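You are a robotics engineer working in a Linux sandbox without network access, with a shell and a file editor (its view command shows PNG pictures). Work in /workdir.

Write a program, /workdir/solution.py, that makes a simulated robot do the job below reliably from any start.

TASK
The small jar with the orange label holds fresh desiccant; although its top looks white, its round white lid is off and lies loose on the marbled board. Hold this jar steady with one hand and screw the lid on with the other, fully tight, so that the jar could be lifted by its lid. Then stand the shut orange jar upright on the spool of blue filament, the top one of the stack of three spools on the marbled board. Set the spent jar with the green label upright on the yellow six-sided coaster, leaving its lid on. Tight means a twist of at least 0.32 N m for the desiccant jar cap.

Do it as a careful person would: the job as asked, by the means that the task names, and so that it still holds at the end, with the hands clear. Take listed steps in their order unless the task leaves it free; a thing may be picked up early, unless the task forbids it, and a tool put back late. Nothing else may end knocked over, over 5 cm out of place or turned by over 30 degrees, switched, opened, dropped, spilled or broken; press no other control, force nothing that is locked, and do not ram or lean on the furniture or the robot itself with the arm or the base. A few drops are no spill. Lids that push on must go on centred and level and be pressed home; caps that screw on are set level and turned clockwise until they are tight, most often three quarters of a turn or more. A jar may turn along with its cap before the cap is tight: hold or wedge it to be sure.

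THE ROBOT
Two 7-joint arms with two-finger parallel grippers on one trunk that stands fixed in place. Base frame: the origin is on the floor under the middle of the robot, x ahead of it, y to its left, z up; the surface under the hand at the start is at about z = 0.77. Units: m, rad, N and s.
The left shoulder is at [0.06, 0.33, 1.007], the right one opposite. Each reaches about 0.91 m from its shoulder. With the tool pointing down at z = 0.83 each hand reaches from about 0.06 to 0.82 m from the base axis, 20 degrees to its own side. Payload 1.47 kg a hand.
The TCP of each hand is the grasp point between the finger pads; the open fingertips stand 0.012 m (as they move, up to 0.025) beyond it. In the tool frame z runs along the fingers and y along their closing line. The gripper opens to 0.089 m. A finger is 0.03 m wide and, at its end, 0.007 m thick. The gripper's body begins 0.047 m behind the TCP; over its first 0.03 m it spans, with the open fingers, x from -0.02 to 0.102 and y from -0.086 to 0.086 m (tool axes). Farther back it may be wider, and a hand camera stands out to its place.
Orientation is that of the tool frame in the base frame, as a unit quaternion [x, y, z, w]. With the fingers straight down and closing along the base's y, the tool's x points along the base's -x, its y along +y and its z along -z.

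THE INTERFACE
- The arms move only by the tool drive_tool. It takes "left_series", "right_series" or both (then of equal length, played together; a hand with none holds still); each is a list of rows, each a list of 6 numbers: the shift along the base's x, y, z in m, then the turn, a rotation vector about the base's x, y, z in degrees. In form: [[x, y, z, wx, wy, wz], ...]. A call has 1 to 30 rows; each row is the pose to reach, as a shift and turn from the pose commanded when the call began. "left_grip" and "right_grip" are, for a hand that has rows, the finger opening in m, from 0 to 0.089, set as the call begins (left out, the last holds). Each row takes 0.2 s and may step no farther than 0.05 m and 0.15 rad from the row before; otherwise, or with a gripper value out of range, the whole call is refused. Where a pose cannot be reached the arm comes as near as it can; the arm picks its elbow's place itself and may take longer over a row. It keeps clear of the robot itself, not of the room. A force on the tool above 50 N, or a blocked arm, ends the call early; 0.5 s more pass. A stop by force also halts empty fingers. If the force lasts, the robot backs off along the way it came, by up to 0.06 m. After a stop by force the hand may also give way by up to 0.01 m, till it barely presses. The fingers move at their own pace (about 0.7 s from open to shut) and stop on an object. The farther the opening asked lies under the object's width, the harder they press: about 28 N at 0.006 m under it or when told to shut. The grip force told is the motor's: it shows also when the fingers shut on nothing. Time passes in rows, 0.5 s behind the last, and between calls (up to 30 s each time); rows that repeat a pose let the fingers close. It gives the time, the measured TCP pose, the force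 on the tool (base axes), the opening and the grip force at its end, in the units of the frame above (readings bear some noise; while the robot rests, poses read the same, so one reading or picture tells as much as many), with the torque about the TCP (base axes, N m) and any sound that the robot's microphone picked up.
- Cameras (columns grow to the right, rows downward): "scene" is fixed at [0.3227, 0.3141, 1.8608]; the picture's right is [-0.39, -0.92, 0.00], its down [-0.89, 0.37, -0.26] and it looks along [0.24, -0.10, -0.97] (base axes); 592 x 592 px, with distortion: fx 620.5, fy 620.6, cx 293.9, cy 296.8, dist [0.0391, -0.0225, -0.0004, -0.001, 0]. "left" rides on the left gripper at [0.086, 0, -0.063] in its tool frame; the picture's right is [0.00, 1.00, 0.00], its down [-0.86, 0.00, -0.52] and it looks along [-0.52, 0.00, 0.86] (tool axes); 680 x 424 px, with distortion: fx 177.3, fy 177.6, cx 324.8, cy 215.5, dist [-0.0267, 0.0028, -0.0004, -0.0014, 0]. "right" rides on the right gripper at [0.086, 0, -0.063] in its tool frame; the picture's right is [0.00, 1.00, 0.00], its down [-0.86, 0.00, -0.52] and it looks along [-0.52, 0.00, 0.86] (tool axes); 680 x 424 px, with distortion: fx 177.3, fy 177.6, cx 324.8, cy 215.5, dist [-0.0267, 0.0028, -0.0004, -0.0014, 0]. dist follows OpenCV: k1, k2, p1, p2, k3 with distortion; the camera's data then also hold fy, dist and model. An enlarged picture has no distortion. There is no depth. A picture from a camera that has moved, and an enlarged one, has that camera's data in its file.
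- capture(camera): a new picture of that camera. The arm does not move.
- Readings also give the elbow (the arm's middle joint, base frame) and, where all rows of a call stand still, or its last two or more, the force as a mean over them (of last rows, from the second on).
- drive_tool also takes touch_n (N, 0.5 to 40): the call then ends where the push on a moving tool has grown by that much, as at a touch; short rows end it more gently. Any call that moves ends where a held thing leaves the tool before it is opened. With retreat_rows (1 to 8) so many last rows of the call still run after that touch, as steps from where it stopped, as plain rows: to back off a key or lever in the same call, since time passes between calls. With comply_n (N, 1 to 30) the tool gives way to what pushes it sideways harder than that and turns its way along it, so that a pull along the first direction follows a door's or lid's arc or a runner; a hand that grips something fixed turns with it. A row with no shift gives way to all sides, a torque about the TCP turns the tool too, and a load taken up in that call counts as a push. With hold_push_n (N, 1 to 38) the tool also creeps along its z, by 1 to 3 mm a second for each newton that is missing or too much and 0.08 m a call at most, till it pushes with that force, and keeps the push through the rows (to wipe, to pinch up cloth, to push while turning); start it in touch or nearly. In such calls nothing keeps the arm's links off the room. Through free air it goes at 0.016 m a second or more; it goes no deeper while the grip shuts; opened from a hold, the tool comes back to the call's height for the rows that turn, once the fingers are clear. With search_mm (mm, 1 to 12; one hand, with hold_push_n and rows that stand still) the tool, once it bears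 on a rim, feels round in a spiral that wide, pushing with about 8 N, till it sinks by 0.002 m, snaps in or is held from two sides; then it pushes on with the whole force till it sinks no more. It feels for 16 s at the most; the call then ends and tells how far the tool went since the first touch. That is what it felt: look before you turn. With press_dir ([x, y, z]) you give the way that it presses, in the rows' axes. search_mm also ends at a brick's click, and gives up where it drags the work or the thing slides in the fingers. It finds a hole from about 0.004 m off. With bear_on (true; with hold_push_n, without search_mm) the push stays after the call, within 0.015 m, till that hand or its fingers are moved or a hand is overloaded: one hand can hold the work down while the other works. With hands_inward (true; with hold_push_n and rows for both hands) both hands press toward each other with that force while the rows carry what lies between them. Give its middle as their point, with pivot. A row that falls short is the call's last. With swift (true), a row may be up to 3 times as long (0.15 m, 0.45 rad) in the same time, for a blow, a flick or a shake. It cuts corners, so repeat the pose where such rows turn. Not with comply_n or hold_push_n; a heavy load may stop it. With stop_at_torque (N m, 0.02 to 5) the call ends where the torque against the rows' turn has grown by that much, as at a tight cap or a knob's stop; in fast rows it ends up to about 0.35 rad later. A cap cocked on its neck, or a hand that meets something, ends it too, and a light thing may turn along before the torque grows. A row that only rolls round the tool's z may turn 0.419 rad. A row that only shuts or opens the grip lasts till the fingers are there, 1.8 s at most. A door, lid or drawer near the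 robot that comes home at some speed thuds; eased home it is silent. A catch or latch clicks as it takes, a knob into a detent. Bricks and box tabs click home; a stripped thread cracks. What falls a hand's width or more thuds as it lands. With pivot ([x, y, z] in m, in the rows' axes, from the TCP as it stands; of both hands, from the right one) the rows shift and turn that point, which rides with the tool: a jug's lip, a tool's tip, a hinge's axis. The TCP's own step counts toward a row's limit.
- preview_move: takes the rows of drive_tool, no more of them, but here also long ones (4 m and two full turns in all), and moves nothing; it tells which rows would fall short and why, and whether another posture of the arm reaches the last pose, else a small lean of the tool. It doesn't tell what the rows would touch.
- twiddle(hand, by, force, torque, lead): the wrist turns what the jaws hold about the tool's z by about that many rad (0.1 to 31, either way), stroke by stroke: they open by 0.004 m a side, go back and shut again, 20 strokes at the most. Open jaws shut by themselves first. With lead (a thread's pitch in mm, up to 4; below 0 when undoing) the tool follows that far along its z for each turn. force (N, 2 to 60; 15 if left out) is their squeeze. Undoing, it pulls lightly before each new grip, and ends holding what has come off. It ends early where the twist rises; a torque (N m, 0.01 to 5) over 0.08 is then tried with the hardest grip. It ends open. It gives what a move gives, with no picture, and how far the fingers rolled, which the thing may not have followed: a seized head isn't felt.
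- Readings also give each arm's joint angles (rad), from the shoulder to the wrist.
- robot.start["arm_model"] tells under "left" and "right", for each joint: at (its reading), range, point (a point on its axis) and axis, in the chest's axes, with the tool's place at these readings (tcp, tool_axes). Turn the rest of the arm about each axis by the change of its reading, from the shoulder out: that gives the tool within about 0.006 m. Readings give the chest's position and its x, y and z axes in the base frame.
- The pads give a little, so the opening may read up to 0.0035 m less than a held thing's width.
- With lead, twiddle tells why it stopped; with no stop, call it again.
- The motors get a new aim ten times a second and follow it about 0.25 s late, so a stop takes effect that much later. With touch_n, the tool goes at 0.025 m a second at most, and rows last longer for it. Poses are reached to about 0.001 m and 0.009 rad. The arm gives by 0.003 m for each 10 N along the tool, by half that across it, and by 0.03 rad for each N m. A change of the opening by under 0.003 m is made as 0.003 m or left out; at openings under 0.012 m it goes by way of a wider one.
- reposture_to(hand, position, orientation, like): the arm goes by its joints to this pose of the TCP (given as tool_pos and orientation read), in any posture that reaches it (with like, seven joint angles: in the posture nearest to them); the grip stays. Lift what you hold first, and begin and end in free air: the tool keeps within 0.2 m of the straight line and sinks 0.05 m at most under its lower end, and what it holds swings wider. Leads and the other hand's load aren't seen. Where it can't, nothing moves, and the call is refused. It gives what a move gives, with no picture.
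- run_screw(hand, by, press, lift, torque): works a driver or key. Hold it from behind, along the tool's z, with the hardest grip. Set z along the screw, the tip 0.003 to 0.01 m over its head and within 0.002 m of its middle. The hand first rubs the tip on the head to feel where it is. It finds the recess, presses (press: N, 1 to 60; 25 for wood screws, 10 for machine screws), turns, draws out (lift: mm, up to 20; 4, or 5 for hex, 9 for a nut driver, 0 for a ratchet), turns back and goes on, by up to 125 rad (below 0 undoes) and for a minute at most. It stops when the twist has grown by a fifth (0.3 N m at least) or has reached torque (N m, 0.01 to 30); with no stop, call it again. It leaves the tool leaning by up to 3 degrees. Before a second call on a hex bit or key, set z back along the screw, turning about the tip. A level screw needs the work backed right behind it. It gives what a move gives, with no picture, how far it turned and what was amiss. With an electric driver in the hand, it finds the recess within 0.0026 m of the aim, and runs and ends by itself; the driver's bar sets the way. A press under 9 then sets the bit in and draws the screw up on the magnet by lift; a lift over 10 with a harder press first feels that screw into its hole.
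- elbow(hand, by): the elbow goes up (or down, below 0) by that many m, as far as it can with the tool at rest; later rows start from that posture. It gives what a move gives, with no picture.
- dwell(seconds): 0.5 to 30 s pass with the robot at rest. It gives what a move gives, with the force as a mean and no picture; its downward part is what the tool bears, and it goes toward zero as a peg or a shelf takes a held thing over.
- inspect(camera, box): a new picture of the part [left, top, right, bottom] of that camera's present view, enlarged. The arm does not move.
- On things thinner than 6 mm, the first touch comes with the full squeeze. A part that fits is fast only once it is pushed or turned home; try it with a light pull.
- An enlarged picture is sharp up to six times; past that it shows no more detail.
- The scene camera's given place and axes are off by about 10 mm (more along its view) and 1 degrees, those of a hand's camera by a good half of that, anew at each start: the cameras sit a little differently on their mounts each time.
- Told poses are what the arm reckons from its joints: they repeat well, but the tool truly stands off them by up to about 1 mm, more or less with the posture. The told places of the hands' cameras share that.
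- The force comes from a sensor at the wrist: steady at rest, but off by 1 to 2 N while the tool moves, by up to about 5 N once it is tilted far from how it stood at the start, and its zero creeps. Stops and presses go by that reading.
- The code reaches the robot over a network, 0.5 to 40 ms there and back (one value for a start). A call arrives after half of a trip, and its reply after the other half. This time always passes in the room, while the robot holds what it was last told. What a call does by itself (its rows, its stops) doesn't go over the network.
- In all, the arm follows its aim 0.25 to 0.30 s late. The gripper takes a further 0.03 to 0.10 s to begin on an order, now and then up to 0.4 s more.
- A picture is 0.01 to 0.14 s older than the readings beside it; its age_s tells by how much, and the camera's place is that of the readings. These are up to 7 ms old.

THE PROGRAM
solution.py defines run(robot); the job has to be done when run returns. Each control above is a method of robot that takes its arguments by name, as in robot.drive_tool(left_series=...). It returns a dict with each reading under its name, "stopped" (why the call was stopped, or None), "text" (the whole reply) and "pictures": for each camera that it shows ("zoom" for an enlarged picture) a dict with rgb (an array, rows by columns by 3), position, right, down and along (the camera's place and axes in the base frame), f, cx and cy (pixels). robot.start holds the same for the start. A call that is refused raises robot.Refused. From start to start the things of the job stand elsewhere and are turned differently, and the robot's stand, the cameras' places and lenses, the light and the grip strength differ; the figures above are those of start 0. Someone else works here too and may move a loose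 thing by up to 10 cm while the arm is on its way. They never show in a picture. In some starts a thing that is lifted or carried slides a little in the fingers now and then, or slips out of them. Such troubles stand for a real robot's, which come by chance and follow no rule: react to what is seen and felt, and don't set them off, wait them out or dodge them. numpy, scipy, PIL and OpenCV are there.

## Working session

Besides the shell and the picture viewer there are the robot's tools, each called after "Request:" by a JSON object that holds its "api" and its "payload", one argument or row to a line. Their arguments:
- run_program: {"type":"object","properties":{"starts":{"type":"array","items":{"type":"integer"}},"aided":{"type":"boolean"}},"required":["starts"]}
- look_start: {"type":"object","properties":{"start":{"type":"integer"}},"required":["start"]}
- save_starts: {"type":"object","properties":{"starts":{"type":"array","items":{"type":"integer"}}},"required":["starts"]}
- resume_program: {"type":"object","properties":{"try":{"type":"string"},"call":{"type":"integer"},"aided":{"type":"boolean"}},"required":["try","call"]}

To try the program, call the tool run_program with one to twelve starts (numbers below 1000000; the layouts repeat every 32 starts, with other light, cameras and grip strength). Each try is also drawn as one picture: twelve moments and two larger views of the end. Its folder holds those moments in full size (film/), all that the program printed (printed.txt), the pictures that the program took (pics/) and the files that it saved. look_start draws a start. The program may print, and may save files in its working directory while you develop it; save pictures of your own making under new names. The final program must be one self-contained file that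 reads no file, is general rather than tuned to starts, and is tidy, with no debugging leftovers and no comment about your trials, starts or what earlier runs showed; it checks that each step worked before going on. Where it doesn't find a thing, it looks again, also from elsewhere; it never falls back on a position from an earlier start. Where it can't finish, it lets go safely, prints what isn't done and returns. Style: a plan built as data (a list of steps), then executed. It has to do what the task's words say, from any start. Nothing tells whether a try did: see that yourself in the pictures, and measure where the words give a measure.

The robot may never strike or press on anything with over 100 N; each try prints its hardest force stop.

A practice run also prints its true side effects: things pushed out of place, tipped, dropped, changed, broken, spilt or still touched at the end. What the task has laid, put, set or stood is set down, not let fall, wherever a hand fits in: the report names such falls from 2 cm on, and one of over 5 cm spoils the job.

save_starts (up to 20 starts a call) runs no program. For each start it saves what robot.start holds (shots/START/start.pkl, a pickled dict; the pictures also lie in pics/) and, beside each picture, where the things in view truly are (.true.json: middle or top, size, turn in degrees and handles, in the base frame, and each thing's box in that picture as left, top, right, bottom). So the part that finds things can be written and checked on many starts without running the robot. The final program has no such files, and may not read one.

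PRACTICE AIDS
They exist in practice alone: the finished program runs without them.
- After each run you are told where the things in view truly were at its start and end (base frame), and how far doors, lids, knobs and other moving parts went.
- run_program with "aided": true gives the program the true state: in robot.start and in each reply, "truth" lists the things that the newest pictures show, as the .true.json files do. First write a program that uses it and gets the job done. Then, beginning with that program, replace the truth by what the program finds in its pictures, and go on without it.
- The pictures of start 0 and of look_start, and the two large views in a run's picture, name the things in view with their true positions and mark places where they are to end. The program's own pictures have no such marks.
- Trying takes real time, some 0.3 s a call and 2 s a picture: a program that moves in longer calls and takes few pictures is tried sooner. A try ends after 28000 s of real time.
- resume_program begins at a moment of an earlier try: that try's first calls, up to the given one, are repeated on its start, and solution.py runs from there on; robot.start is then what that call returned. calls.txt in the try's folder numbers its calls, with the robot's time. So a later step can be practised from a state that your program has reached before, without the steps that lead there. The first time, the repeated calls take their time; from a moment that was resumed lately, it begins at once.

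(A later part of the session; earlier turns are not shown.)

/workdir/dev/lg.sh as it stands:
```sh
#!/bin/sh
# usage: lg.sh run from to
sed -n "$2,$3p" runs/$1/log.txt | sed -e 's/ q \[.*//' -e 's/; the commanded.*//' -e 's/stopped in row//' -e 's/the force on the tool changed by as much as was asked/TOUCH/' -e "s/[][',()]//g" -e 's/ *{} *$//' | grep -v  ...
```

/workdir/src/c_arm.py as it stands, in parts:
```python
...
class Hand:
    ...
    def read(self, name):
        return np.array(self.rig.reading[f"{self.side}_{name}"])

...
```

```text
truly, at the end (base frame, m): desiccant jar middle [0.789, 0.387, 1.013], turned -179.0 degrees; filament spool middle [0.815, 0.382, 0.951], turned -10.0 degrees; desiccant jar middle [0.443, 0.545, 0.822], turned -90.0 degrees; hexagon coaster middle [0.442, 0.546, 0.789], turned 97.0 degrees; first filament printer home button middle [0.494, -0.105, 0.821], slid to -0.0 (shut 0.0, open 0.003); first filament printer heat button middle [0.494, -0.131, 0.821], slid to -0.0 (shut 0.0, open 0.003); first filament printer feed button middle [0.494, -0.156, 0.821], slid to -0.0 (shut 0.0, open 0.003); memory stick middle [0.523, 0.03, 0.812], turned 90.0 degrees; first filament printer print button middle [0.494, -0.182, 0.821], slid to -0.0 (shut 0.0, open 0.003); first filament printer stop button middle [0.494, -0.207, 0.821], slid to -0.0 (shut 0.0, open 0.003); first filament printer file button middle [0.52, -0.21, 0.836], slid to -0.0 (shut 0.0, open 0.003); desiccant jar cap middle [0.443, 0.545, 0.849], turned -90.0 degrees; first filament printer first levelling wheel middle [0.62, 0.035, 0.853], turned to 0.0 degrees (shut -90.0, open 90.0); first filament printer head middle [0.646, 0.07, 0.945], slid to 0.0 (shut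 0.0, open 0.235); first filament printer second levelling wheel middle [0.62, -0.141, 0.853], turned to 0.0 degrees (shut -90.0, open 90.0); first filament printer power switch middle [0.605, -0.198, 0.838], turned to -9.0 degrees (shut -9.0, open 9.0)
truly, parts that move: first filament printer head slides from 0 (shut) to 235 (open) mm: 0 at the start, 0 to 0 on the way, 0 at the end; first filament printer home button slides from 0 (shut) to 3 (open) mm: -0 at the start, -0 to -0 on the way, -0 at the end; first filament printer heat button slides from 0 (shut) to 3 (open) mm: -0 at the start, -0 to -0 on the way, -0 at the end; first filament printer feed button slides from 0 (shut) to 3 (open) mm: -0 at the start, -0 to -0 on the way, -0 at the end; first filament printer print button slides from 0 (shut) to 3 (open) mm: -0 at the start, -0 to -0 on the way, -0 at the end; first filament printer stop button slides from 0 (shut) to 3 (open) mm: -0 at the start, -0 to -0 on the way, -0 at the end; first filament printer file button slides from 0 (shut) to 3 (open) mm: -0 at the start, -0 to -0 on the way, -0 at the end; first filament printer first levelling wheel turns from -90 (shut) to 90 (open) degrees: 0 at the start, 0 to 0 on the way, 0 at the end
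the lid is tight after 265 degrees, at 0.56 N m
stand the orange jar on the blue spool: the orange jar has slid in the fingers
stand the orange jar on the blue spool: the orange jar has slid in the fingers
all done
calls 199 real 2204

start 26: the program ran to its end; ended at 221 s after 165 calls; force stops 0; side effects: none; picture: runs/016_start26/film.png
truly, at the start (base frame, m): desiccant jar middle [0.478, 0.315, 0.815], turned -38.0 degrees; filament spool middle [0.815, 0.382, 0.951], turned -10.0 degrees; desiccant jar middle [0.5, 0.42, 0.815], turned -90.0 degrees; hexagon coaster middle [0.585, 0.325, 0.789], turned -80.0 degrees; first filament printer head middle [0.646, 0.07, 0.945], slid to 0.0 (shut 0.0, open 0.235); memory stick middle [0.523, 0.03, 0.812], turned 90.0 degrees; first filament printer feed tube middle [0.697, -0.025, 0.977]; first filament printer home button middle [0.494, -0.105, 0.821], slid to -0.0 (shut 0.0, open 0.003); first filament printer heat button middle [0.494, -0.131, 0.821], slid to -0.0 (shut 0.0, open 0.003); first filament printer gantry middle [0.707, 0.029, 0.962], slid to -0.0004 (shut -0.012, open 0.2); first filament printer first levelling wheel middle [0.62, 0.035, 0.853], turned to 0.0 degrees (shut -90.0, open 90.0); first filament printer extruder lever middle [0.731, 0.065, 1.011], turned to 0.0 degrees (shut 0.0, open 40.0); first filament printer feed button middle [0.494, -0.156, 0.821], slid to -0.0 (shut 0.0, open 0.003); desiccant jar cap middle [0.5, 0.42, 0.842], turned -90.0 degrees; first filament printer middle [0.68, -0.012, 1.098], turned -90.0 degrees; first filament printer print button middle [0.494, -0.182, 0.821], slid to -0.0 (shut 0.0, open 0.003)
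truly, at the end (base frame, m): desiccant jar middle [0.789, 0.387, 1.013], turned 21.0 degrees; filament spool middle [0.815, 0.382, 0.951], turned -10.0 degrees; desiccant jar middle [0.586, 0.326, 0.822], turned -90.0 degrees; hexagon coaster middle [0.585, 0.325, 0.789], turned -80.0 degrees; first filament printer home button middle [0.494, -0.105, 0.821], slid to -0.0 (shut 0.0, open 0.003); first filament printer heat button middle [0.494, -0.131, 0.821], slid to -0.0 (shut 0.0, open 0.003); first filament printer feed button middle [0.494, -0.156, 0.821], slid to -0.0 (shut 0.0, open 0.003); memory stick middle [0.523, 0.03, 0.812], turned 90.0 degrees; first filament printer print button middle [0.494, -0.182, 0.821], slid to -0.0 (shut 0.0, open 0.003); first filament printer stop button middle [0.494, -0.207, 0.821], slid to -0.0 (shut 0.0, open 0.003); first filament printer file button middle [0.52, -0.21, 0.836], slid to -0.0 (shut 0.0, open 0.003); first filament printer first levelling wheel middle [0.62, 0.035, 0.853], turned to 0.0 degrees (shut -90.0, open 90.0); first filament printer head middle [0.646, 0.07, 0.945], slid to 0.0 (shut 0.0, open 0.235); desiccant jar cap middle [0.586, 0.326, 0.849], turned -90.0 degrees; first filament printer power switch middle [0.605, -0.198, 0.838], turned to -9.0 degrees (shut -9.0, open 9.0); first filament printer feed tube middle [0.697, -0.025, 0.977]
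truly, parts that move: first filament printer head slides from 0 (shut) to 235 (open) mm: 0 at the start, 0 to 0 on the way, 0 at the end; first filament printer home button slides from 0 (shut) to 3 (open) mm: -0 at the start, -0 to -0 on the way, -0 at the end; first filament printer heat button slides from 0 (shut) to 3 (open) mm: -0 at the start, -0 to -0 on the way, -0 at the end; first filament printer gantry slides from -12 (shut) to 200 (open) mm: -0.4 at the start, -0.4 to -0.4 on the way, -0.4 at the end; first filament printer first levelling wheel turns from -90 (shut) to 90 (open) degrees: 0 at the start, 0 to 0 on the way, 0 at the end; first filament printer extruder lever turns from 0 (shut) to 40 (open) degrees: 0 at the start, 0 to 0 on the way, 0 at the end; first filament printer feed button slides from 0 (shut) to 3 (open) mm: -0 at the start, -0 to -0 on the way, -0 at the end; first filament printer print button slides from 0 (shut) to 3 (open) mm: -0 at the start, -0 to -0 on the way, -0 at the end
the lid is tight after 265 degrees, at 0.61 N m
all done
calls 165 real 1963

start 28: the program ran to its end; ended at 365 s after 268 calls; force stops 0; side effects: none; picture: runs/016_start28/film.png
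truly, at the start (base frame, m): desiccant jar middle [0.352, 0.328, 0.815], turned -44.0 degrees; filament spool middle [0.815, 0.432, 0.951], turned -10.0 degrees; desiccant jar middle [0.5, 0.47, 0.815], turned -90.0 degrees; hexagon coaster middle [0.491, 0.361, 0.789], turned -39.0 degrees; desiccant jar cap middle [0.5, 0.47, 0.842], turned -90.0 degrees; desiccant jar cap middle [0.39, 0.25, 0.792], turned -90.0 degrees; first filament printer head middle [0.646, 0.12, 0.945], slid to 0.0 (shut 0.0, open 0.235); first filament printer home button middle [0.494, -0.055, 0.821], slid to -0.0 (shut 0.0, open 0.003); memory stick middle [0.523, 0.08, 0.812], turned 90.0 degrees; first filament printer heat button middle [0.494, -0.081, 0.821], slid to -0.0 (shut 0.0, open 0.003); first filament printer feed tube middle [0.697, 0.025, 0.977]
truly, at the end (base frame, m): desiccant jar middle [0.79, 0.436, 1.013], turned 86.0 degrees; filament spool middle [0.815, 0.432, 0.951], turned -10.0 degrees; desiccant jar middle [0.492, 0.362, 0.822], turned -90.0 degrees; hexagon coaster middle [0.491, 0.361, 0.789], turned -39.0 degrees; first filament printer home button middle [0.494, -0.055, 0.821], slid to -0.0 (shut 0.0, open 0.003); first filament printer heat button middle [0.494, -0.081, 0.821], slid to -0.0 (shut 0.0, open 0.003); first filament printer feed button middle [0.494, -0.106, 0.821], slid to -0.0 (shut 0.0, open 0.003); first filament printer print button middle [0.494, -0.132, 0.821], slid to -0.0 (shut 0.0, open 0.003); first filament printer stop button middle [0.494, -0.157, 0.821], slid to -0.0 (shut 0.0, open 0.003); first filament printer file button middle [0.52, -0.16, 0.836], slid to -0.0 (shut 0.0, open 0.003); memory stick middle [0.523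, 0.08, 0.812], turned 90.0 degrees; desiccant jar cap middle [0.492, 0.362, 0.849], turned -90.0 degrees; first filament printer second levelling wheel middle [0.62, -0.091, 0.853], turned to 0.0 degrees (shut -90.0, open 90.0); first filament printer power switch middle [0.605, -0.148, 0.838], turned to -9.0 degrees (shut -9.0, open 9.0); first filament printer first levelling wheel middle [0.62, 0.085, 0.853], turned to 0.0 degrees (shut -90.0, open 90.0); first filament printer head middle [0.646, 0.12, 0.945], slid to 0.0 (shut 0.0, open 0.235)
truly, parts that move: first filament printer head slides from 0 (shut) to 235 (open) mm: 0 at the start, 0 to 0 on the way, 0 at the end; first filament printer home button slides from 0 (shut) to 3 (open) mm: -0 at the start, -0 to -0 on the way, -0 at the end; first filament printer heat button slides from 0 (shut) to 3 (open) mm: -0 at the start, -0 to -0 on the way, -0 at the end; first filament printer feed button slides from 0 (shut) to 3 (open) mm: -0 at the start, -0 to -0 on the way, -0 at the end; first filament printer print button slides from 0 (shut) to 3 (open) mm: -0 at the start, -0 to -0 on the way, -0 at the end; first filament printer stop button slides from 0 (shut) to 3 (open) mm: -0 at the start, -0 to -0 on the way, -0 at the end; first filament printer file button slides from 0 (shut) to 3 (open) mm: -0 at the start, -0 to -0 on the way, -0 at the end; first filament printer second levelling wheel turns from -90 (shut) to 90 (open) degrees: 0 at the start, 0 to 0 on the way, 0 at the end
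the lid is tight after 280 degrees, at 0.59 N m
stand the orange jar on the blue spool: the orange jar has slid in the fingers
stand the orange jar on the blue spool: the orange jar does not stay in one place
stand the orange jar on the blue spool: the orange jar has slid in the fingers
all done
calls 268 real 2801

start 29: the program ran to its end; ended at 195 s after 148 calls; force stops 0; side effects: none; picture: runs/016_start29/film.png
truly, at the start (base frame, m): desiccant jar middle [0.378, 0.327, 0.815], turned 113.0 degrees; filament spool middle [0.815, 0.382, 0.951], turned -10.0 degrees; desiccant jar middle [0.5, 0.42, 0.815], turned -90.0 degrees; hexagon coaster middle [0.48, 0.553, 0.789], turned -151.0 degrees; first filament printer head middle [0.646, 0.07, 0.945], slid to 0.0 (shut 0.0, open 0.235); first filament printer feed tube middle [0.697, -0.025, 0.977]; desiccant jar cap middle [0.5, 0.42, 0.842], turned -90.0 degrees; memory stick middle [0.523, 0.03, 0.812], turned 90.0 degrees; first filament printer gantry middle [0.707, 0.029, 0.962], slid to -0.0004 (shut -0.012, open 0.2); first filament printer home button middle [0.494, -0.105, 0.821], slid to -0.0 (shut 0.0, open 0.003); first filament printer extruder lever middle [0.731, 0.065, 1.011], turned to 0.0 degrees (shut 0.0, open 40.0); first filament printer heat button middle [0.494, -0.131, 0.821], slid to -0.0 (shut 0.0, open 0.003); first filament printer first levelling wheel middle [0.62, 0.035, 0.853], turned to 0.0 degrees (shut -90.0, open 90.0); desktop computer power button middle [0.26, 0.776, 0.891], slid to -0.0 (shut 0.0, open 0.003); first filament printer feed button middle [0.494, -0.156, 0.821], slid to -0.0 (shut 0.0, open 0.003); first filament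 printer middle [0.68, -0.012, 1.098], turned -90.0 degrees
truly, at the end (base frame, m): desiccant jar middle [0.787, 0.388, 1.013], turned 172.0 degrees; filament spool middle [0.815, 0.382, 0.951], turned -10.0 degrees; desiccant jar middle [0.481, 0.551, 0.822], turned -90.0 degrees; hexagon coaster middle [0.48, 0.553, 0.789], turned -151.0 degrees; first filament printer home button middle [0.494, -0.105, 0.821], slid to -0.0 (shut 0.0, open 0.003); first filament printer heat button middle [0.494, -0.131, 0.821], slid to -0.0 (shut 0.0, open 0.003); first filament printer feed button middle [0.494, -0.156, 0.821], slid to -0.0 (shut 0.0, open 0.003); memory stick middle [0.523, 0.03, 0.812], turned 90.0 degrees; first filament printer print button middle [0.494, -0.182, 0.821], slid to -0.0 (shut 0.0, open 0.003); first filament printer stop button middle [0.494, -0.207, 0.821], slid to -0.0 (shut 0.0, open 0.003); first filament printer file button middle [0.52, -0.21, 0.836], slid to -0.0 (shut 0.0, open 0.003); first filament printer first levelling wheel middle [0.62, 0.035, 0.853], turned to 0.0 degrees (shut -90.0, open 90.0); desiccant jar cap middle [0.481, 0.551, 0.849], turned -90.0 degrees; first filament printer head middle [0.646, 0.07, 0.945], slid to 0.0 (shut 0.0, open 0.235); first filament printer second levelling wheel middle [0.62, -0.141, 0.853], turned to 0.0 degrees (shut -90.0, open 90.0); first filament printer power switch middle [0.605, -0.198, 0.838], turned to -9.0 degrees (shut -9.0, open 9.0)
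truly, parts that move: first filament printer head slides from 0 (shut) to 235 (open) mm: 0 at the start, 0 to 0 on the way, 0 at the end; first filament printer gantry slides from -12 (shut) to 200 (open) mm: -0.4 at the start, -0.4 to -0.4 on the way, -0.4 at the end; first filament printer home button slides from 0 (shut) to 3 (open) mm: -0 at the start, -0 to -0 on the way, -0 at the end; first filament printer extruder lever turns from 0 (shut) to 40 (open) degrees: 0 at the start, 0 to 0 on the way, 0 at the end; first filament printer heat button slides from 0 (shut) to 3 (open) mm: -0 at the start, -0 to -0 on the way, -0 at the end; first filament printer first levelling wheel turns from -90 (shut) to 90 (open) degrees: 0 at the start, 0 to 0 on the way, 0 at the end; desktop computer power button slides from 0 (shut) to 3 (open) mm: -0 at the start, -0 to -0 on the way, -0 at the end; first filament printer feed button slides from 0 (shut) to 3 (open) mm: -0 at the start, -0 to -0 on the way, -0 at the end
the lid is tight after 267 degrees, at 0.60 N m
all done
calls 148 real 1768

start 31: the program ran to its end; ended at 250 s after 186 calls; force stops 0; side effects: none; picture: runs/016_start31/film.png
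truly, at the start (base frame, m): desiccant jar middle [0.343, 0.283, 0.815], turned 148.0 degrees; filament spool middle [0.815, 0.382, 0.951], turned -10.0 degrees; desiccant jar middle [0.5, 0.42, 0.815], turned -90.0 degrees; hexagon coaster middle [0.36, 0.496, 0.789], turned -23.0 degrees; first filament printer head middle [0.646, 0.07, 0.945], slid to 0.0 (shut 0.0, open 0.235); first filament printer home button middle [0.494, -0.105, 0.821], slid to -0.0 (shut 0.0, open 0.003); memory stick middle [0.523, 0.03, 0.812], turned 90.0 degrees; first filament printer feed tube middle [0.697, -0.025, 0.977]; first filament printer heat button middle [0.494, -0.131, 0.821], slid to -0.0 (shut 0.0, open 0.003)
truly, at the end (base frame, m): desiccant jar middle [0.785, 0.381, 1.013], turned -156.0 degrees; filament spool middle [0.815, 0.382, 0.951], turned -10.0 degrees; desiccant jar middle [0.363, 0.496, 0.822], turned -90.0 degrees; hexagon coaster middle [0.36, 0.496, 0.789], turned -23.0 degrees; first filament printer home button middle [0.494, -0.105, 0.821], slid to -0.0 (shut 0.0, open 0.003); first filament printer heat button middle [0.494, -0.131, 0.821], slid to -0.0 (shut 0.0, open 0.003); first filament printer feed button middle [0.494, -0.156, 0.821], slid to -0.0 (shut 0.0, open 0.003); memory stick middle [0.523, 0.03, 0.812], turned 90.0 degrees; first filament printer print button middle [0.494, -0.182, 0.821], slid to -0.0 (shut 0.0, open 0.003); first filament printer stop button middle [0.494, -0.207, 0.821], slid to -0.0 (shut 0.0, open 0.003); first filament printer file button middle [0.52, -0.21, 0.836], slid to -0.0 (shut 0.0, open 0.003); desiccant jar cap middle [0.363, 0.496, 0.849], turned -90.0 degrees; first filament printer first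 levelling wheel middle [0.62, 0.035, 0.853], turned to 0.0 degrees (shut -90.0, open 90.0); first filament printer head middle [0.646, 0.07, 0.945], slid to 0.0 (shut 0.0, open 0.235); first filament printer second levelling wheel middle [0.62, -0.141, 0.853], turned to 0.0 degrees (shut -90.0, open 90.0); first filament printer power switch middle [0.605, -0.198, 0.838], turned to -9.0 degrees (shut -9.0, open 9.0)
truly, parts that move: first filament printer head slides from 0 (shut) to 235 (open) mm: 0 at the start, 0 to 0 on the way, 0 at the end; first filament printer home button slides from 0 (shut) to 3 (open) mm: -0 at the start, -0 to -0 on the way, -0 at the end; first filament printer heat button slides from 0 (shut) to 3 (open) mm: -0 at the start, -0 to -0 on the way, -0 at the end; first filament printer feed button slides from 0 (shut) to 3 (open) mm: -0 at the start, -0 to -0 on the way, -0 at the end; first filament printer print button slides from 0 (shut) to 3 (open) mm: -0 at the start, -0 to -0 on the way, -0 at the end; first filament printer stop button slides from 0 (shut) to 3 (open) mm: -0 at the start, -0 to -0 on the way, -0 at the end; first filament printer file button slides from 0 (shut) to 3 (open) mm: -0 at the start, -0 to -0 on the way, -0 at the end; first filament printer first levelling wheel turns from -90 (shut) to 90 (open) degrees: 0 at the start, 0 to 0 on the way, 0 at the end
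the lid is tight after 267 degrees, at 0.58 N m
set the green jar on the coaster: the green jar has slid in the fingers
all done
calls 186 real 2221

start 32: the program ran to its end; ended at 246 s after 187 calls; force stops 0; side effects: none; picture: runs/016_start32/film.png
truly, at the start (base frame, m): desiccant jar middle [0.407, 0.363, 0.815], turned -139.0 degrees; filament spool middle [0.815, 0.382, 0.951], turned -10.0 degrees; desiccant jar middle [0.5, 0.42, 0.815], turned -90.0 degrees; hexagon coaster middle [0.602, 0.44, 0.789], turned 85.0 degrees; desiccant jar cap middle [0.5, 0.42, 0.842], turned -90.0 degrees; first filament printer head middle [0.646, 0.07, 0.945], slid to 0.0 (shut 0.0, open 0.235); memory stick middle [0.523, 0.03, 0.812], turned 90.0 degrees; desiccant jar cap middle [0.39, 0.2, 0.792], turned -90.0 degrees; first filament printer home button middle [0.494, -0.105, 0.821], slid to -0.0 (shut 0.0, open 0.003); first filament printer heat button middle [0.494, -0.131, 0.821], slid to -0.0 (shut 0.0, open 0.003); first filament printer feed tube middle [0.697, -0.025, 0.977]; first filament printer feed button middle [0.494, -0.156, 0.821], slid to -0.0 (shut 0.0, open 0.003); first filament printer first levelling wheel middle [0.62, 0.035, 0.853], turned to 0.0 degrees (shut -90.0, open 90.0); first filament printer gantry middle [0.707, 0.029, 0.962], slid to -0.0004 (shut -0.012, open 0.2); first filament printer extruder lever middle [0.731, 0.065, 1.011], turned to 0.0 degrees (shut 0.0, open 40.0); first filament printer print button middle [0.494, -0.182, 0.821], slid to -0.0 (shut 0.0, open 0.003)
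truly, at the end (base frame, m): desiccant jar middle [0.791, 0.387, 1.013], turned -74.0 degrees; filament spool middle [0.815, 0.382, 0.951], turned -10.0 degrees; desiccant jar middle [0.602, 0.441, 0.822], turned -140.0 degrees; hexagon coaster middle [0.602, 0.44, 0.789], turned 85.0 degrees; first filament printer home button middle [0.494, -0.105, 0.821], slid to -0.0 (shut 0.0, open 0.003); first filament printer heat button middle [0.494, -0.131, 0.821], slid to -0.0 (shut 0.0, open 0.003); first filament printer feed button middle [0.494, -0.156, 0.821], slid to -0.0 (shut 0.0, open 0.003); memory stick middle [0.523, 0.03, 0.812], turned 90.0 degrees; first filament printer print button middle [0.494, -0.182, 0.821], slid to -0.0 (shut 0.0, open 0.003); first filament printer stop button middle [0.494, -0.207, 0.821], slid to -0.0 (shut 0.0, open 0.003); first filament printer file button middle [0.52, -0.21, 0.836], slid to -0.0 (shut 0.0, open 0.003); first filament printer first levelling wheel middle [0.62, 0.035, 0.853], turned to 0.0 degrees (shut -90.0, open 90.0); first filament printer head middle [0.646, 0.07, 0.945], slid to 0.0 (shut 0.0, open 0.235); first filament printer second levelling wheel middle [0.62, -0.141, 0.853], turned to 0.0 degrees (shut -90.0, open 90.0); desiccant jar cap middle [0.602, 0.441, 0.849], turned -140.0 degrees; first filament printer power switch middle [0.605, -0.198, 0.838], turned to -9.0 degrees (shut -9.0, open 9.0)
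truly, parts that move: first filament printer head slides from 0 (shut) to 235 (open) mm: 0 at the start, 0 to 0 on the way, 0 at the end; first filament printer home button slides from 0 (shut) to 3 (open) mm: -0 at the start, -0 to -0 on the way, -0 at the end; first filament printer heat button slides from 0 (shut) to 3 (open) mm: -0 at the start, -0 to -0 on the way, -0 at the end; first filament printer feed button slides from 0 (shut) to 3 (open) mm: -0 at the start, -0 to -0 on the way, -0 at the end; first filament printer first levelling wheel turns from -90 (shut) to 90 (open) degrees: 0 at the start, 0 to 0 on the way, 0 at the end; first filament printer gantry slides from -12 (shut) to 200 (open) mm: -0.4 at the start, -0.4 to -0.4 on the way, -0.4 at the end; first filament printer extruder lever turns from 0 (shut) to 40 (open) degrees: 0 at the start, 0 to 0 on the way, 0 at the end; first filament printer print button slides from 0 (shut) to 3 (open) mm: -0 at the start, -0 to -0 on the way, -0 at the end
the lid is tight after 266 degrees, at 0.58 N m
stand the orange jar on the blue spool: the orange jar has slid in the fingers
all done
calls 187 real 2031

start 33: the program ran to its end; ended at 199 s after 147 calls; force stops 0; side effects: none; picture: runs/016_start33/film.png
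truly, at the start (base frame, m): desiccant jar middle [0.37, 0.282, 0.815], turned -114.0 degrees; filament spool middle [0.815, 0.382, 0.951], turned -10.0 degrees; desiccant jar middle [0.5, 0.42, 0.815], turned -90.0 degrees; hexagon coaster middle [0.481, 0.591, 0.789], turned -140.0 degrees; first filament printer head middle [0.646, 0.07, 0.945], slid to 0.0 (shut 0.0, open 0.235); desiccant jar cap middle [0.5, 0.42, 0.842], turned -90.0 degrees; memory stick middle [0.523, 0.03, 0.812], turned 90.0 degrees; first filament printer home button middle [0.494, -0.105, 0.821], slid to -0.0 (shut 0.0, open 0.003); desiccant jar cap middle [0.39, 0.2, 0.792], turned -90.0 degrees; first filament printer heat button middle [0.494, -0.131, 0.821], slid to -0.0 (shut 0.0, open 0.003); first filament printer feed tube middle [0.697, -0.025, 0.977]; first filament printer feed button middle [0.494, -0.156, 0.821], slid to -0.0 (shut 0.0, open 0.003); first filament printer first levelling wheel middle [0.62, 0.035, 0.853], turned to 0.0 degrees (shut -90.0, open 90.0); first filament printer gantry middle [0.707, 0.029, 0.962], slid to -0.0004 (shut -0.012, open 0.2); first filament printer extruder lever middle [0.731, 0.065, 1.011], turned to 0.0 degrees (shut 0.0, open 40.0)
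truly, at the end (base frame, m): desiccant jar middle [0.788, 0.388, 1.013], turned -53.0 degrees; filament spool middle [0.815, 0.382, 0.951], turned -10.0 degrees; desiccant jar middle [0.48, 0.589, 0.822], turned -94.0 degrees; hexagon coaster middle [0.481, 0.591, 0.789], turned -140.0 degrees; first filament printer home button middle [0.494, -0.105, 0.821], slid to -0.0 (shut 0.0, open 0.003); first filament printer heat button middle [0.494, -0.131, 0.821], slid to -0.0 (shut 0.0, open 0.003); first filament printer feed button middle [0.494, -0.156, 0.821], slid to -0.0 (shut 0.0, open 0.003); memory stick middle [0.523, 0.03, 0.812], turned 90.0 degrees; first filament printer print button middle [0.494, -0.182, 0.821], slid to -0.0 (shut 0.0, open 0.003); first filament printer stop button middle [0.494, -0.207, 0.821], slid to -0.0 (shut 0.0, open 0.003); first filament printer file button middle [0.52, -0.21, 0.836], slid to -0.0 (shut 0.0, open 0.003); first filament printer first levelling wheel middle [0.62, 0.035, 0.853], turned to 0.0 degrees (shut -90.0, open 90.0); first filament printer head middle [0.646, 0.07, 0.945], slid to 0.0 (shut 0.0, open 0.235); first filament printer second levelling wheel middle [0.62, -0.141, 0.853], turned to 0.0 degrees (shut -90.0, open 90.0); desiccant jar cap middle [0.48, 0.589, 0.849], turned -94.0 degrees; first filament printer power switch middle [0.605, -0.198, 0.838], turned to -9.0 degrees (shut -9.0, open 9.0)
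truly, parts that move: first filament printer head slides from 0 (shut) to 235 (open) mm: 0 at the start, 0 to 0 on the way, 0 at the end; first filament printer home button slides from 0 (shut) to 3 (open) mm: -0 at the start, -0 to -0 on the way, -0 at the end; first filament printer heat button slides from 0 (shut) to 3 (open) mm: -0 at the start, -0 to -0 on the way, -0 at the end; first filament printer feed button slides from 0 (shut) to 3 (open) mm: -0 at the start, -0 to -0 on the way, -0 at the end; first filament printer first levelling wheel turns from -90 (shut) to 90 (open) degrees: 0 at the start, 0 to 0 on the way, 0 at the end; first filament printer gantry slides from -12 (shut) to 200 (open) mm: -0.4 at the start, -0.4 to -0.4 on the way, -0.4 at the end; first filament printer extruder lever turns from 0 (shut) to 40 (open) degrees: 0 at the start, 0 to 0 on the way, 0 at the end; first filament printer print button slides from 0 (shut) to 3 (open) mm: -0 at the start, -0 to -0 on the way, -0 at the end
the lid is tight after 266 degrees, at 0.56 N m
all done
calls 147 real 1903

start 34: the program ran to its end; ended at 287 s after 198 calls; force stops 0; side effects: none; picture: runs/016_start34/film.png
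truly, at the start (base frame, m): desiccant jar middle [0.404, 0.291, 0.815], turned 38.0 degrees; filament spool middle [0.815, 0.382, 0.951], turned -10.0 degrees; desiccant jar middle [0.5, 0.42, 0.815], turned -90.0 degrees; hexagon coaster middle [0.392, 0.462, 0.789], turned 68.0 degrees; desiccant jar cap middle [0.5, 0.42, 0.842], turned -90.0 degrees; first filament printer head middle [0.646, 0.07, 0.945], slid to 0.0 (shut 0.0, open 0.235); desktop computer power button middle [0.26, 0.776, 0.891], slid to -0.0 (shut 0.0, open 0.003)
truly, at the end (base frame, m): desiccant jar middle [0.789, 0.387, 1.013], turned -177.0 degrees; filament spool middle [0.815, 0.382, 0.951], turned -10.0 degrees; desiccant jar middle [0.393, 0.462, 0.822], turned -90.0 degrees; hexagon coaster middle [0.392, 0.462, 0.789], turned 68.0 degrees; first filament printer home button middle [0.494, -0.105, 0.821], slid to -0.0 (shut 0.0, open 0.003); first filament printer heat button middle [0.494, -0.131, 0.821], slid to -0.0 (shut 0.0, open 0.003); first filament printer feed button middle [0.494, -0.156, 0.821], slid to -0.0 (shut 0.0, open 0.003); memory stick middle [0.523, 0.03, 0.812], turned 90.0 degrees; first filament printer print button middle [0.494, -0.182, 0.821], slid to -0.0 (shut 0.0, open 0.003); first filament printer stop button middle [0.494, -0.207, 0.821], slid to -0.0 (shut 0.0, open 0.003); first filament printer file button middle [0.52, -0.21, 0.836], slid to -0.0 (shut 0.0, open 0.003); desiccant jar cap middle [0.393, 0.462, 0.849], turned -90.0 degrees; first filament printer first levelling wheel middle [0.62, 0.035, 0.853], turned to 0.0 degrees (shut -90.0, open 90.0); first filament printer head middle [0.646, 0.07, 0.945], slid to 0.0 (shut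 0.0, open 0.235); first filament printer second levelling wheel middle [0.62, -0.141, 0.853], turned to 0.0 degrees (shut -90.0, open 90.0); first filament printer power switch middle [0.605, -0.198, 0.838], turned to -9.0 degrees (shut -9.0, open 9.0)
truly, parts that move: first filament printer head slides from 0 (shut) to 235 (open) mm: 0 at the start, 0 to 0 on the way, 0 at the end; desktop computer power button slides from 0 (shut) to 3 (open) mm: -0 at the start, -0 to -0 on the way, -0 at the end; first filament printer home button slides from 0 (shut) to 3 (open) mm: -0 at the start, -0 to -0 on the way, -0 at the end; first filament printer heat button slides from 0 (shut) to 3 (open) mm: -0 at the start, -0 to -0 on the way, -0 at the end; first filament printer feed button slides from 0 (shut) to 3 (open) mm: -0 at the start, -0 to -0 on the way, -0 at the end; first filament printer print button slides from 0 (shut) to 3 (open) mm: -0 at the start, -0 to -0 on the way, -0 at the end; first filament printer stop button slides from 0 (shut) to 3 (open) mm: -0 at the start, -0 to -0 on the way, -0 at the end; first filament printer file button slides from 0 (shut) to 3 (open) mm: -0 at the start, -0 to -0 on the way, -0 at the end
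the lid is tight after 265 degrees, at 0.57 N m
stand the orange jar on the blue spool: stopped in row 4 (left hand): the held thing left the tool; the commanded pose is now the measured one
stand the orange jar on the blue spool: the orange jar has slid in the fingers
all done
calls 198 real 2411

start 35: the program ran to its end; ended at 573 s after 341 calls; force stops 0; side effects: gel tipped; picture: runs/016_start35/film.png
truly, at the start (base frame, m): desiccant jar middle [0.415, 0.329, 0.815], turned 84.0 degrees; filament spool middle [0.815, 0.382, 0.951], turned -10.0 degrees; desiccant jar middle [0.5, 0.42, 0.815], turned -90.0 degrees; hexagon coaster middle [0.442, 0.546, 0.789], turned 97.0 degrees; first filament printer head middle [0.646, 0.07, 0.945], slid to 0.0 (shut 0.0, open 0.235); memory stick middle [0.523, 0.03, 0.812], turned 90.0 degrees; first filament printer home button middle [0.494, -0.105, 0.821], slid to -0.0 (shut 0.0, open 0.003); desiccant jar cap middle [0.39, 0.2, 0.792], turned -90.0 degrees; first filament printer heat button middle [0.494, -0.131, 0.821], slid to -0.0 (shut 0.0, open 0.003); desiccant jar cap middle [0.5, 0.42, 0.842], turned -90.0 degrees; first filament printer feed button middle [0.494, -0.156, 0.821], slid to -0.0 (shut 0.0, open 0.003); first filament printer feed tube middle [0.697, -0.025, 0.977]; first filament printer first levelling wheel middle [0.62, 0.035, 0.853], turned to 0.0 degrees (shut -90.0, open 90.0); first filament printer print button middle [0.494, -0.182, 0.821], slid to -0.0 (shut 0.0, open 0.003); first filament printer gantry middle [0.707, 0.029, 0.962], slid to -0.0004 (shut -0.012, open 0.2); first filament printer extruder lever middle [0.731, 0.065, 1.011],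 turned to 0.0 degrees (shut 0.0, open 40.0)
truly, at the end (base frame, m): desiccant jar middle [0.641, 0.343, 0.814], turned 49.0 degrees; filament spool middle [0.815, 0.382, 0.951], turned -10.0 degrees; desiccant jar middle [0.443, 0.544, 0.822], turned -90.0 degrees; hexagon coaster middle [0.442, 0.546, 0.789], turned 97.0 degrees; first filament printer home button middle [0.494, -0.105, 0.821], slid to -0.0 (shut 0.0, open 0.003); first filament printer heat button middle [0.494, -0.131, 0.821], slid to -0.0 (shut 0.0, open 0.003); first filament printer feed button middle [0.494, -0.156, 0.821], slid to -0.0 (shut 0.0, open 0.003); memory stick middle [0.523, 0.03, 0.812], turned 90.0 degrees; first filament printer print button middle [0.494, -0.182, 0.821], slid to -0.0 (shut 0.0, open 0.003); first filament printer stop button middle [0.494, -0.207, 0.821], slid to -0.0 (shut 0.0, open 0.003); desiccant jar cap middle [0.443, 0.544, 0.849], turned -90.0 degrees; first filament printer first levelling wheel middle [0.62, 0.035, 0.853], turned to 0.0 degrees (shut -90.0, open 90.0); first filament printer head middle [0.646, 0.07, 0.945], slid to 0.0 (shut 0.0, open 0.235); first filament printer second levelling wheel middle [0.62, -0.141, 0.853], turned to 0.0 degrees (shut -90.0, open 90.0); first filament printer power switch middle [0.605, -0.198, 0.838], turned to -9.0 degrees (shut -9.0, open 9.0); first filament printer feed tube middle [0.697, -0.025, 0.977]
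truly, parts that move: first filament printer head slides from 0 (shut) to 235 (open) mm: 0 at the start, 0 to 0 on the way, 0 at the end; first filament printer home button slides from 0 (shut) to 3 (open) mm: -0 at the start, -0 to -0 on the way, -0 at the end; first filament printer heat button slides from 0 (shut) to 3 (open) mm: -0 at the start, -0 to -0 on the way, -0 at the end; first filament printer feed button slides from 0 (shut) to 3 (open) mm: -0 at the start, -0 to -0 on the way, -0 at the end; first filament printer first levelling wheel turns from -90 (shut) to 90 (open) degrees: 0 at the start, 0 to 0 on the way, 0 at the end; first filament printer print button slides from 0 (shut) to 3 (open) mm: -0 at the start, -0 to -0 on the way, -0 at the end; first filament printer gantry slides from -12 (shut) to 200 (open) mm: -0.4 at the start, -0.4 to -0.4 on the way, -0.4 at the end; first filament printer extruder lever turns from 0 (shut) to 40 (open) degrees: 0 at the start, 0 to 0 on the way, 0 at the end
the lid is tight after 266 degrees, at 0.59 N m
stand the orange jar on the blue spool: the orange jar has slid in the fingers
stand the orange jar on the blue spool: the orange jar has slid in the fingers
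stand the orange jar on the blue spool: the orange jar has slid in the fingers
stand the orange jar on the blue spool: the orange jar is not to be seen
stand the orange jar on the blue spool: the orange jar is not to be seen
not done: stand the orange jar on the blue spool; clear the hands and check the result
calls 341 real 4231
```

```bash
cd /workdir && for s in 16 19 17 3 26 28 29 31 32 33 34 35; do echo -n "$s: "; awk '/^> take /{printf " [%s]",$3} /changed/{printf " %s",$2} /left the tool; the c/&&/^  #/{printf " DROP"}' runs/016_start$s/log.txt; echo; done
```

```text
16:  [orange] 0.009 0.007 t49.0 0.005 t60.2 [lid] 0.000 0.000 t70.5 0.000 t83.7 [orange] 0.001 0.173 0.178 t169.0 0.188 [green] 0.005 0.017 0.002 t188.6 0.023
19:  t39.2 [lid] 0.000 0.000 t50.9 0.000 t63.6 [orange] 0.653 t142.8 [orange] 0.013 0.109 0.119 t191.3 0.133 [green] 0.004 0.051 0.002 t211.2 0.027
17:  t40.1 [lid] 0.000 0.000 t50.2 0.000 t63.1 [orange] 0.015 0.073 0.119 t152.9 0.158 [green] 0.006 0.042 0.037 0.042 0.008 t175.3 0.031
3:  t39.9 [lid] 0.000 0.000 t49.7 0.000 t62.3 [orange] 0.056 0.314 DROP [orange] 0.626 t177.8 [orange] 0.024 0.078 0.100 t223.0 0.161 [green] 0.007 0.054 0.004 t242.6 0.043
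26:  [orange] 0.096 0.078 t46.5 0.100 t58.5 [lid] 0.000 0.000 t68.6 0.000 t81.2 [orange] 0.011 0.087 0.096 t167.4 0.115 [green] 0.000 0.029 0.002 t189.4 0.032
28:  [orange] 0.045 0.066 t47.3 0.115 t59.3 [lid] 0.000 0.004 t69.2 0.003 t82.3 [orange] 0.050 0.126 0.154 t173.3 0.204 t186.1 [orange] 0.064 0.255 t270.1 [orange] 0.043 0.112 0.087 t315.8 0.168 [green] 0.004 0.040 0.007 t335.7 0.041
29:  t39.0 [lid] 0.000 0.000 t48.7 0.000 t61.9 [orange] 0.011 0.113 0.119 t145.2 0.116 [green] 0.000 0.035 0.004 t164.1 0.029
31:  [orange] 0.000 0.000 t49.1 0.015 t60.4 [lid] 0.000 0.000 t70.2 0.000 t82.8 [orange] 0.001 0.158 0.158 t162.7 0.184 [green] 0.311 t178.4 [green] 0.003 0.030 0.007 t221.4 0.029
32:  [orange] 0.022 0.135 t44.6 0.120 t56.2 [lid] 0.000 0.000 t65.9 0.000 t78.6 [orange] 0.553 t151.0 [orange] 0.000 0.103 0.129 t197.6 0.155 [green] 0.001 0.020 0.001 t216.9 0.018
33:  t41.8 [lid] 0.000 0.000 t51.4 0.000 t64.3 [orange] 0.002 0.070 0.084 t147.6 0.159 [green] 0.004 0.040 0.012 t167.2 0.041
34:  t41.6 [lid] 0.000 0.000 t51.9 0.000 t64.7 [orange] 0.000 DROP [orange] 0.558 t184.6 [orange] 0.014 0.043 0.081 t237.2 0.118 [green] 0.006 0.054 0.000 t257.4 0.038
35:  t43.6 [lid] 0.000 0.000 t53.7 0.000 t66.5 [orange] 0.493 t144.2 [orange] 0.003 0.322 t195.1 [orange] 0.002 0.365 DROP [green] 0.004 0.030 0.005 t368.4 0.031
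```

```bash
cd /workdir && cat > dev/sl.py <<'E'
import re,sys,ast,numpy as np
# in-hand place of the load at each check: truth minus TCP
for run in sys.argv[1:]:
    L=open(f'runs/{run}/log.txt').read().split('\n'); tcp=None; out=[]
    for i,l in enumerate(L):
        m=re.match(r'  #\d+ t[\d.]+ l (\[.*?\]) w ([\d.]+)',l)
        if m: tcp=np.array(ast.literal_eval(m[1]))*1000; w=m[2]
        if l.startswith('> take '): name=l.split()[2]; out.append('\n   '+name); ref=None; first=True
        m=re.match(r'  #\d+ cap (\[.*\])',l)
        if m and out and (first or L[i+1].startswith('  changed')):
            T=[t for t in ast.literal_eval(m[1]) if t[0]==('cap' if name=='lid' else 'jar')]
            if not T: continue
            t=min(T,key=lambda t:np.linalg.norm(np.array(t[1])-tcp)); d=np.array(t[1])-tcp
            if first: ref=d; first=False; continue
            c=float(L[i+1].split()[1])
            out.append('%.2f(dz%d h%d t%d)'%(c,round(d[2]-ref[2]),round(abs(np.hypot(*d[:2])-np.hypot(*ref[:2]))),t[3]) if c>0.04 or abs(d[2]-ref[2])>2.5 else '.')
    print(run,' '.join(out))
E
python3 dev/sl.py 016_start{19,3,28,31,32,34,35,16}
```

```text
016_start19 
   lid . . . 
   orange 0.65(dz-41 h1 t0) 
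   orange . 0.11(dz0 h0 t1) 0.12(dz0 h1 t3) 0.13(dz0 h2 t3) 
   green . 0.05(dz0 h0 t1) . .
016_start3 
   lid . . . 
   orange 0.06(dz-1 h0 t1) 0.31(dz-2 h0 t4) 
   orange 0.63(dz-40 h0 t0) 
   orange . 0.08(dz0 h1 t0) 0.10(dz0 h1 t0) 0.16(dz-1 h1 t0) 
   green . 0.05(dz1 h0 t1) . 0.04(dz0 h0 t0)
016_start28 
   orange 0.04(dz0 h1 t0) 0.07(dz0 h1 t0) 0.12(dz0 h1 t0) 
   lid . . . 
   orange 0.05(dz0 h0 t0) 0.13(dz0 h0 t0) 0.15(dz0 h0 t1) 0.20(dz-1 h0 t0) 
   orange 0.06(dz1 h1 t0) 0.26(dz0 h1 t0) 
   orange 0.04(dz0 h0 t0) 0.11(dz-1 h1 t0) 0.09(dz0 h1 t0) 0.17(dz-1 h0 t0) 
   green . . . 0.04(dz0 h0 t0)
016_start31 
   orange . . . 
   lid . . . 
   orange . 0.16(dz-1 h1 t0) 0.16(dz0 h1 t1) 0.18(dz-2 h0 t0) 
   green 0.31(dz-18 h0 t0) 
   green . . . .
016_start32 
   orange . 0.14(dz-4 h0 t0) 0.12(dz-5 h0 t0) 
   lid . . . 
   orange 0.55(dz-26 h9 t0) 
   orange . 0.10(dz0 h0 t0) 0.13(dz0 h0 t0) 0.15(dz-1 h0 t0) 
   green . . . .
016_start34 
   lid . . . 
   orange . 
   orange 0.56(dz-41 h3 t0) 
   orange . 0.04(dz1 h0 t0) 0.08(dz0 h0 t0) 0.12(dz0 h0 t0) 
   green . 0.05(dz0 h1 t0) . .
016_start35 
   lid . . . 
   orange 0.49(dz-23 h0 t1) 
   orange . 0.32(dz-2 h4 t3) 
   orange . 0.36(dz-3 h2 t7) 
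   green . . . .
016_start16 
   orange . . . 
   lid . . . 
   orange . 0.17(dz0 h2 t4) 0.18(dz0 h2 t4) 0.19(dz-1 h2 t4) 
   green . . . .
```

```bash
cd /workdir && for s in 3 35; do n=$(grep -n 'left the tool' runs/016_start$s/log.txt | head -1 | cut -d: -f1); W=175 dev/lg.sh 016_start$s $((n-16)) $((n+7)); echo; done; n=$(grep -n 'does not stay' runs/016_start28/log.txt | head -1 | cut -d: -f1); W=150 dev/lg.sh 016_start28 $((n-34)) $n
```

```text
< sight True
  #97 t134.4 l 0.4166 0.3282 0.8205 w 0.0797 F -0.1 -0.1 0.1 Tz 0.0 -0.01 {touch_n: 5}  
> take orange 0.035 0.04
  #98 t135.5 l 0.4164 0.3282 0.8204 w 0.0559 F -0.1 -0.2 -0.1 Tz -0.02 -0.03 {left_grip: 0.04}  
  #99 cap jar 417 329 815 84.0 0 jar 500 420 815 -90.0 0 ter 442 546 789 97.0 0 cap 417 329 842 1.0 0 cap 500 420 842 -90.0 0
  #100 t137.3 l 0.4163 0.3285 0.8607 w 0.0559 F -0.1 -0.1 -1.4 Tz -0.01 -0.01
  #101 cap jar 417 329 854 84.0 1 jar 500 420 815 -90.0 0 ter 442 546 789 97.0 0 cap 417 330 881 2.0 1 cap 500 420 842 -90.0 0
  changed 0.056 of 13899
  #102 t140.7 l 0.6481 0.4143 1.0591 w 0.0559 F -0.1 0.3 -1.0 Tz -0.03 -0.04
  #103 cap jar 649 414 1052 172.0 4 jar 500 420 815 -90.0 0 ter 442 546 789 97.0 0 cap 647 414 1079 89.0 4 cap 500 420 842 -90.0 0
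  changed 0.314 of 13899
! stand_on_spool the orange jar has slid in the fingers
> recover
> put_back
  #104 t142.1 l 0.6481 0.4149 1.1037 w 0.0559 F 0.1 0.3 -1.2 Tz -0.04 -0.03
  #105 t143.7 l 0.5649 0.3831 1.0256 w 0.0396 F 0.0 0.3 0.3 Tz -0.04 -0.03 {}  6 left hand: the held thing left the tool
! put_back  6 left hand: the held thing left the tool
  #106 t144.7 l 0.5651 0.3833 1.0251 w 0.0715 F 0.1 0.2 0.0 Tz -0.03 -0.03 {left_grip: 0.072}  
> survey
  #107 t145.6 l 0.5647 0.3832 1.0358 w 0.0888 F -0.1 0.2 -0.3 Tz -0.01 0.0 {left_grip: 0.089}  
  #108 t147.4 l 0.4099 0.4195 1.0451 w 0.0888 F -0.1 -0.1 -0.2 Tz -0.01 -0.03
  #109 cap jar 651 339 815 137.0 0 jar 500 420 815 -90.0 0 ter 442 546 789 97.0 0 cap 500 420 842 -90.0 0 cap 651 339 842 54.0 0
  #110 t150.6 l 0.4609 0.4904 1.0363 w 0.0888 F 0.1 -0.1 0.1 Tz -0.01 0.01

< sight True
  #151 t230.8 l 0.4121 0.33 0.822 w 0.0801 F -0.5 -0.1 -0.2 Tz 0.04 -0.03 {touch_n: 5}  
> take orange 0.035 0.04
  #152 t231.9 l 0.4121 0.33 0.8221 w 0.056 F -0.4 0.0 0.5 Tz 0.02 -0.01 {left_grip: 0.04}  
  #153 cap jar 412 333 815 81.0 0 jar 500 420 815 -90.0 0 ter 442 546 789 97.0 0 cap 412 333 842 2.0 0 cap 500 420 842 -90.0 0
  #154 t233.7 l 0.4121 0.3305 0.8623 w 0.056 F -0.2 0.0 -1.3 Tz 0.01 -0.03
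  #155 cap jar 412 334 855 81.0 0 jar 500 420 815 -90.0 0 ter 442 546 789 97.0 0 cap 412 334 882 2.0 0 cap 500 420 842 -90.0 0
  changed 0.002 of 17714
  #156 t237.3 l 0.6496 0.4132 1.0586 w 0.0563 F -0.2 0.0 -1.2 Tz 0.02 -0.02
  #157 cap jar 649 412 1048 171.0 7 jar 500 420 815 -90.0 0 ter 442 546 789 97.0 0 cap 646 413 1075 92.0 7 cap 500 420 842 -90.0 0
  changed 0.365 of 17714
! stand_on_spool the orange jar has slid in the fingers
> recover
> put_back
  #158 t238.7 l 0.6495 0.4133 1.1037 w 0.0563 F -0.1 0.2 -1.1 Tz -0.01 -0.03
  #159 t240.4 l 0.5457 0.3763 1.0101 w 0.04 F -0.4 0.0 -0.1 Tz 0.03 -0.02 {}  7 left hand: the held thing left the tool
! put_back  7 left hand: the held thing left the tool
  #160 t241.8 l 0.5457 0.3765 1.0097 w 0.072 F -0.1 -0.1 -0.2 Tz 0.02 -0.03 {left_grip: 0.072}  
> survey
  #161 t242.8 l 0.5457 0.3765 1.0366 w 0.0888 F -0.2 0.1 -0.3 Tz 0.01 -0.01 {left_grip: 0.089}  
  #162 t244.8 l 0.4095 0.4203 1.0458 w 0.0888 F -0.2 0.0 0.0 Tz 0.01 -0.05
  #163 cap jar 641 343 814 49.0 89 jar 500 420 815 -90.0 0 ter 442 546 789 97.0 0 cap 500 420 842 -90.0 0 cap 659 324 815 45.0 89
  #164 t247.9 l 0.4605 0.4898 1.0367 w 0.0888 F 0.0 0.1 0.1 Tz 0.0 -0.04

things {spool: 0.8173 0.4322 0.0 0.198 orange: 0.3904 0.3262 0.0 0.062 green: 0.5002 0.4707 0.0 0.062 coaster: 0.4913 0.3618 -0.0 0.007} mount -0.0022
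> stand_on_spool
< best_heading -100.0
  #155 t217.5 l 0.3899 0.3267 0.891 w 0.0795 F 0.6 0.4 0.0 Tz -0.04 0.03 {left_grip: 0.08}  
  #156 cap jar 390 326 815 -17.0 0 jar 500 470 815 -90.0 0 ter 491 361 789 -39.0 0 cap 390 326 842 -7.0 0 cap 500 470 842 -90.0 0
  search h0.062 0.57 0.384 0.326 0.0
< sight False
< best_heading -90.0
  #158 t218.7 l 0.3844 0.3246 0.8911 w 0.0795 F 0.6 0.4 0.2 Tz -0.04 0.01 {left_grip: 0.08}  
  #159 cap jar 390 326 815 -17.0 0 jar 500 470 815 -90.0 0 ter 491 361 789 -39.0 0 cap 390 326 842 -7.0 0 cap 500 470 842 -90.0 0
  search h0.062 0.63 0.391 0.325 0.0
< sight False
< best_heading -100.0
  #161 t219.9 l 0.3908 0.3262 0.8911 w 0.0795 F 0.6 0.6 0.1 Tz -0.03 0.02 {left_grip: 0.08}  
  #162 cap jar 390 326 815 -17.0 0 jar 500 470 815 -90.0 0 ter 491 361 789 -39.0 0 cap 390 326 842 -7.0 0 cap 500 470 842 -90.0 0
  search h0.062 0.58 0.382 0.325 0.0
< sight False
< best_heading -80.0
  #164 t221.3 l 0.3819 0.3242 0.8913 w 0.0795 F 0.7 0.5 -0.1 Tz -0.06 0.03 {left_grip: 0.08}  
  #165 cap jar 390 326 815 -17.0 0 jar 500 470 815 -90.0 0 ter 491 361 789 -39.0 0 cap 390 326 842 -7.0 0 cap 500 470 842 -90.0 0
  search h0.062 0.75 0.391 0.325 0.0
< sight False
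! stand_on_spool the orange jar does not stay in one place
```

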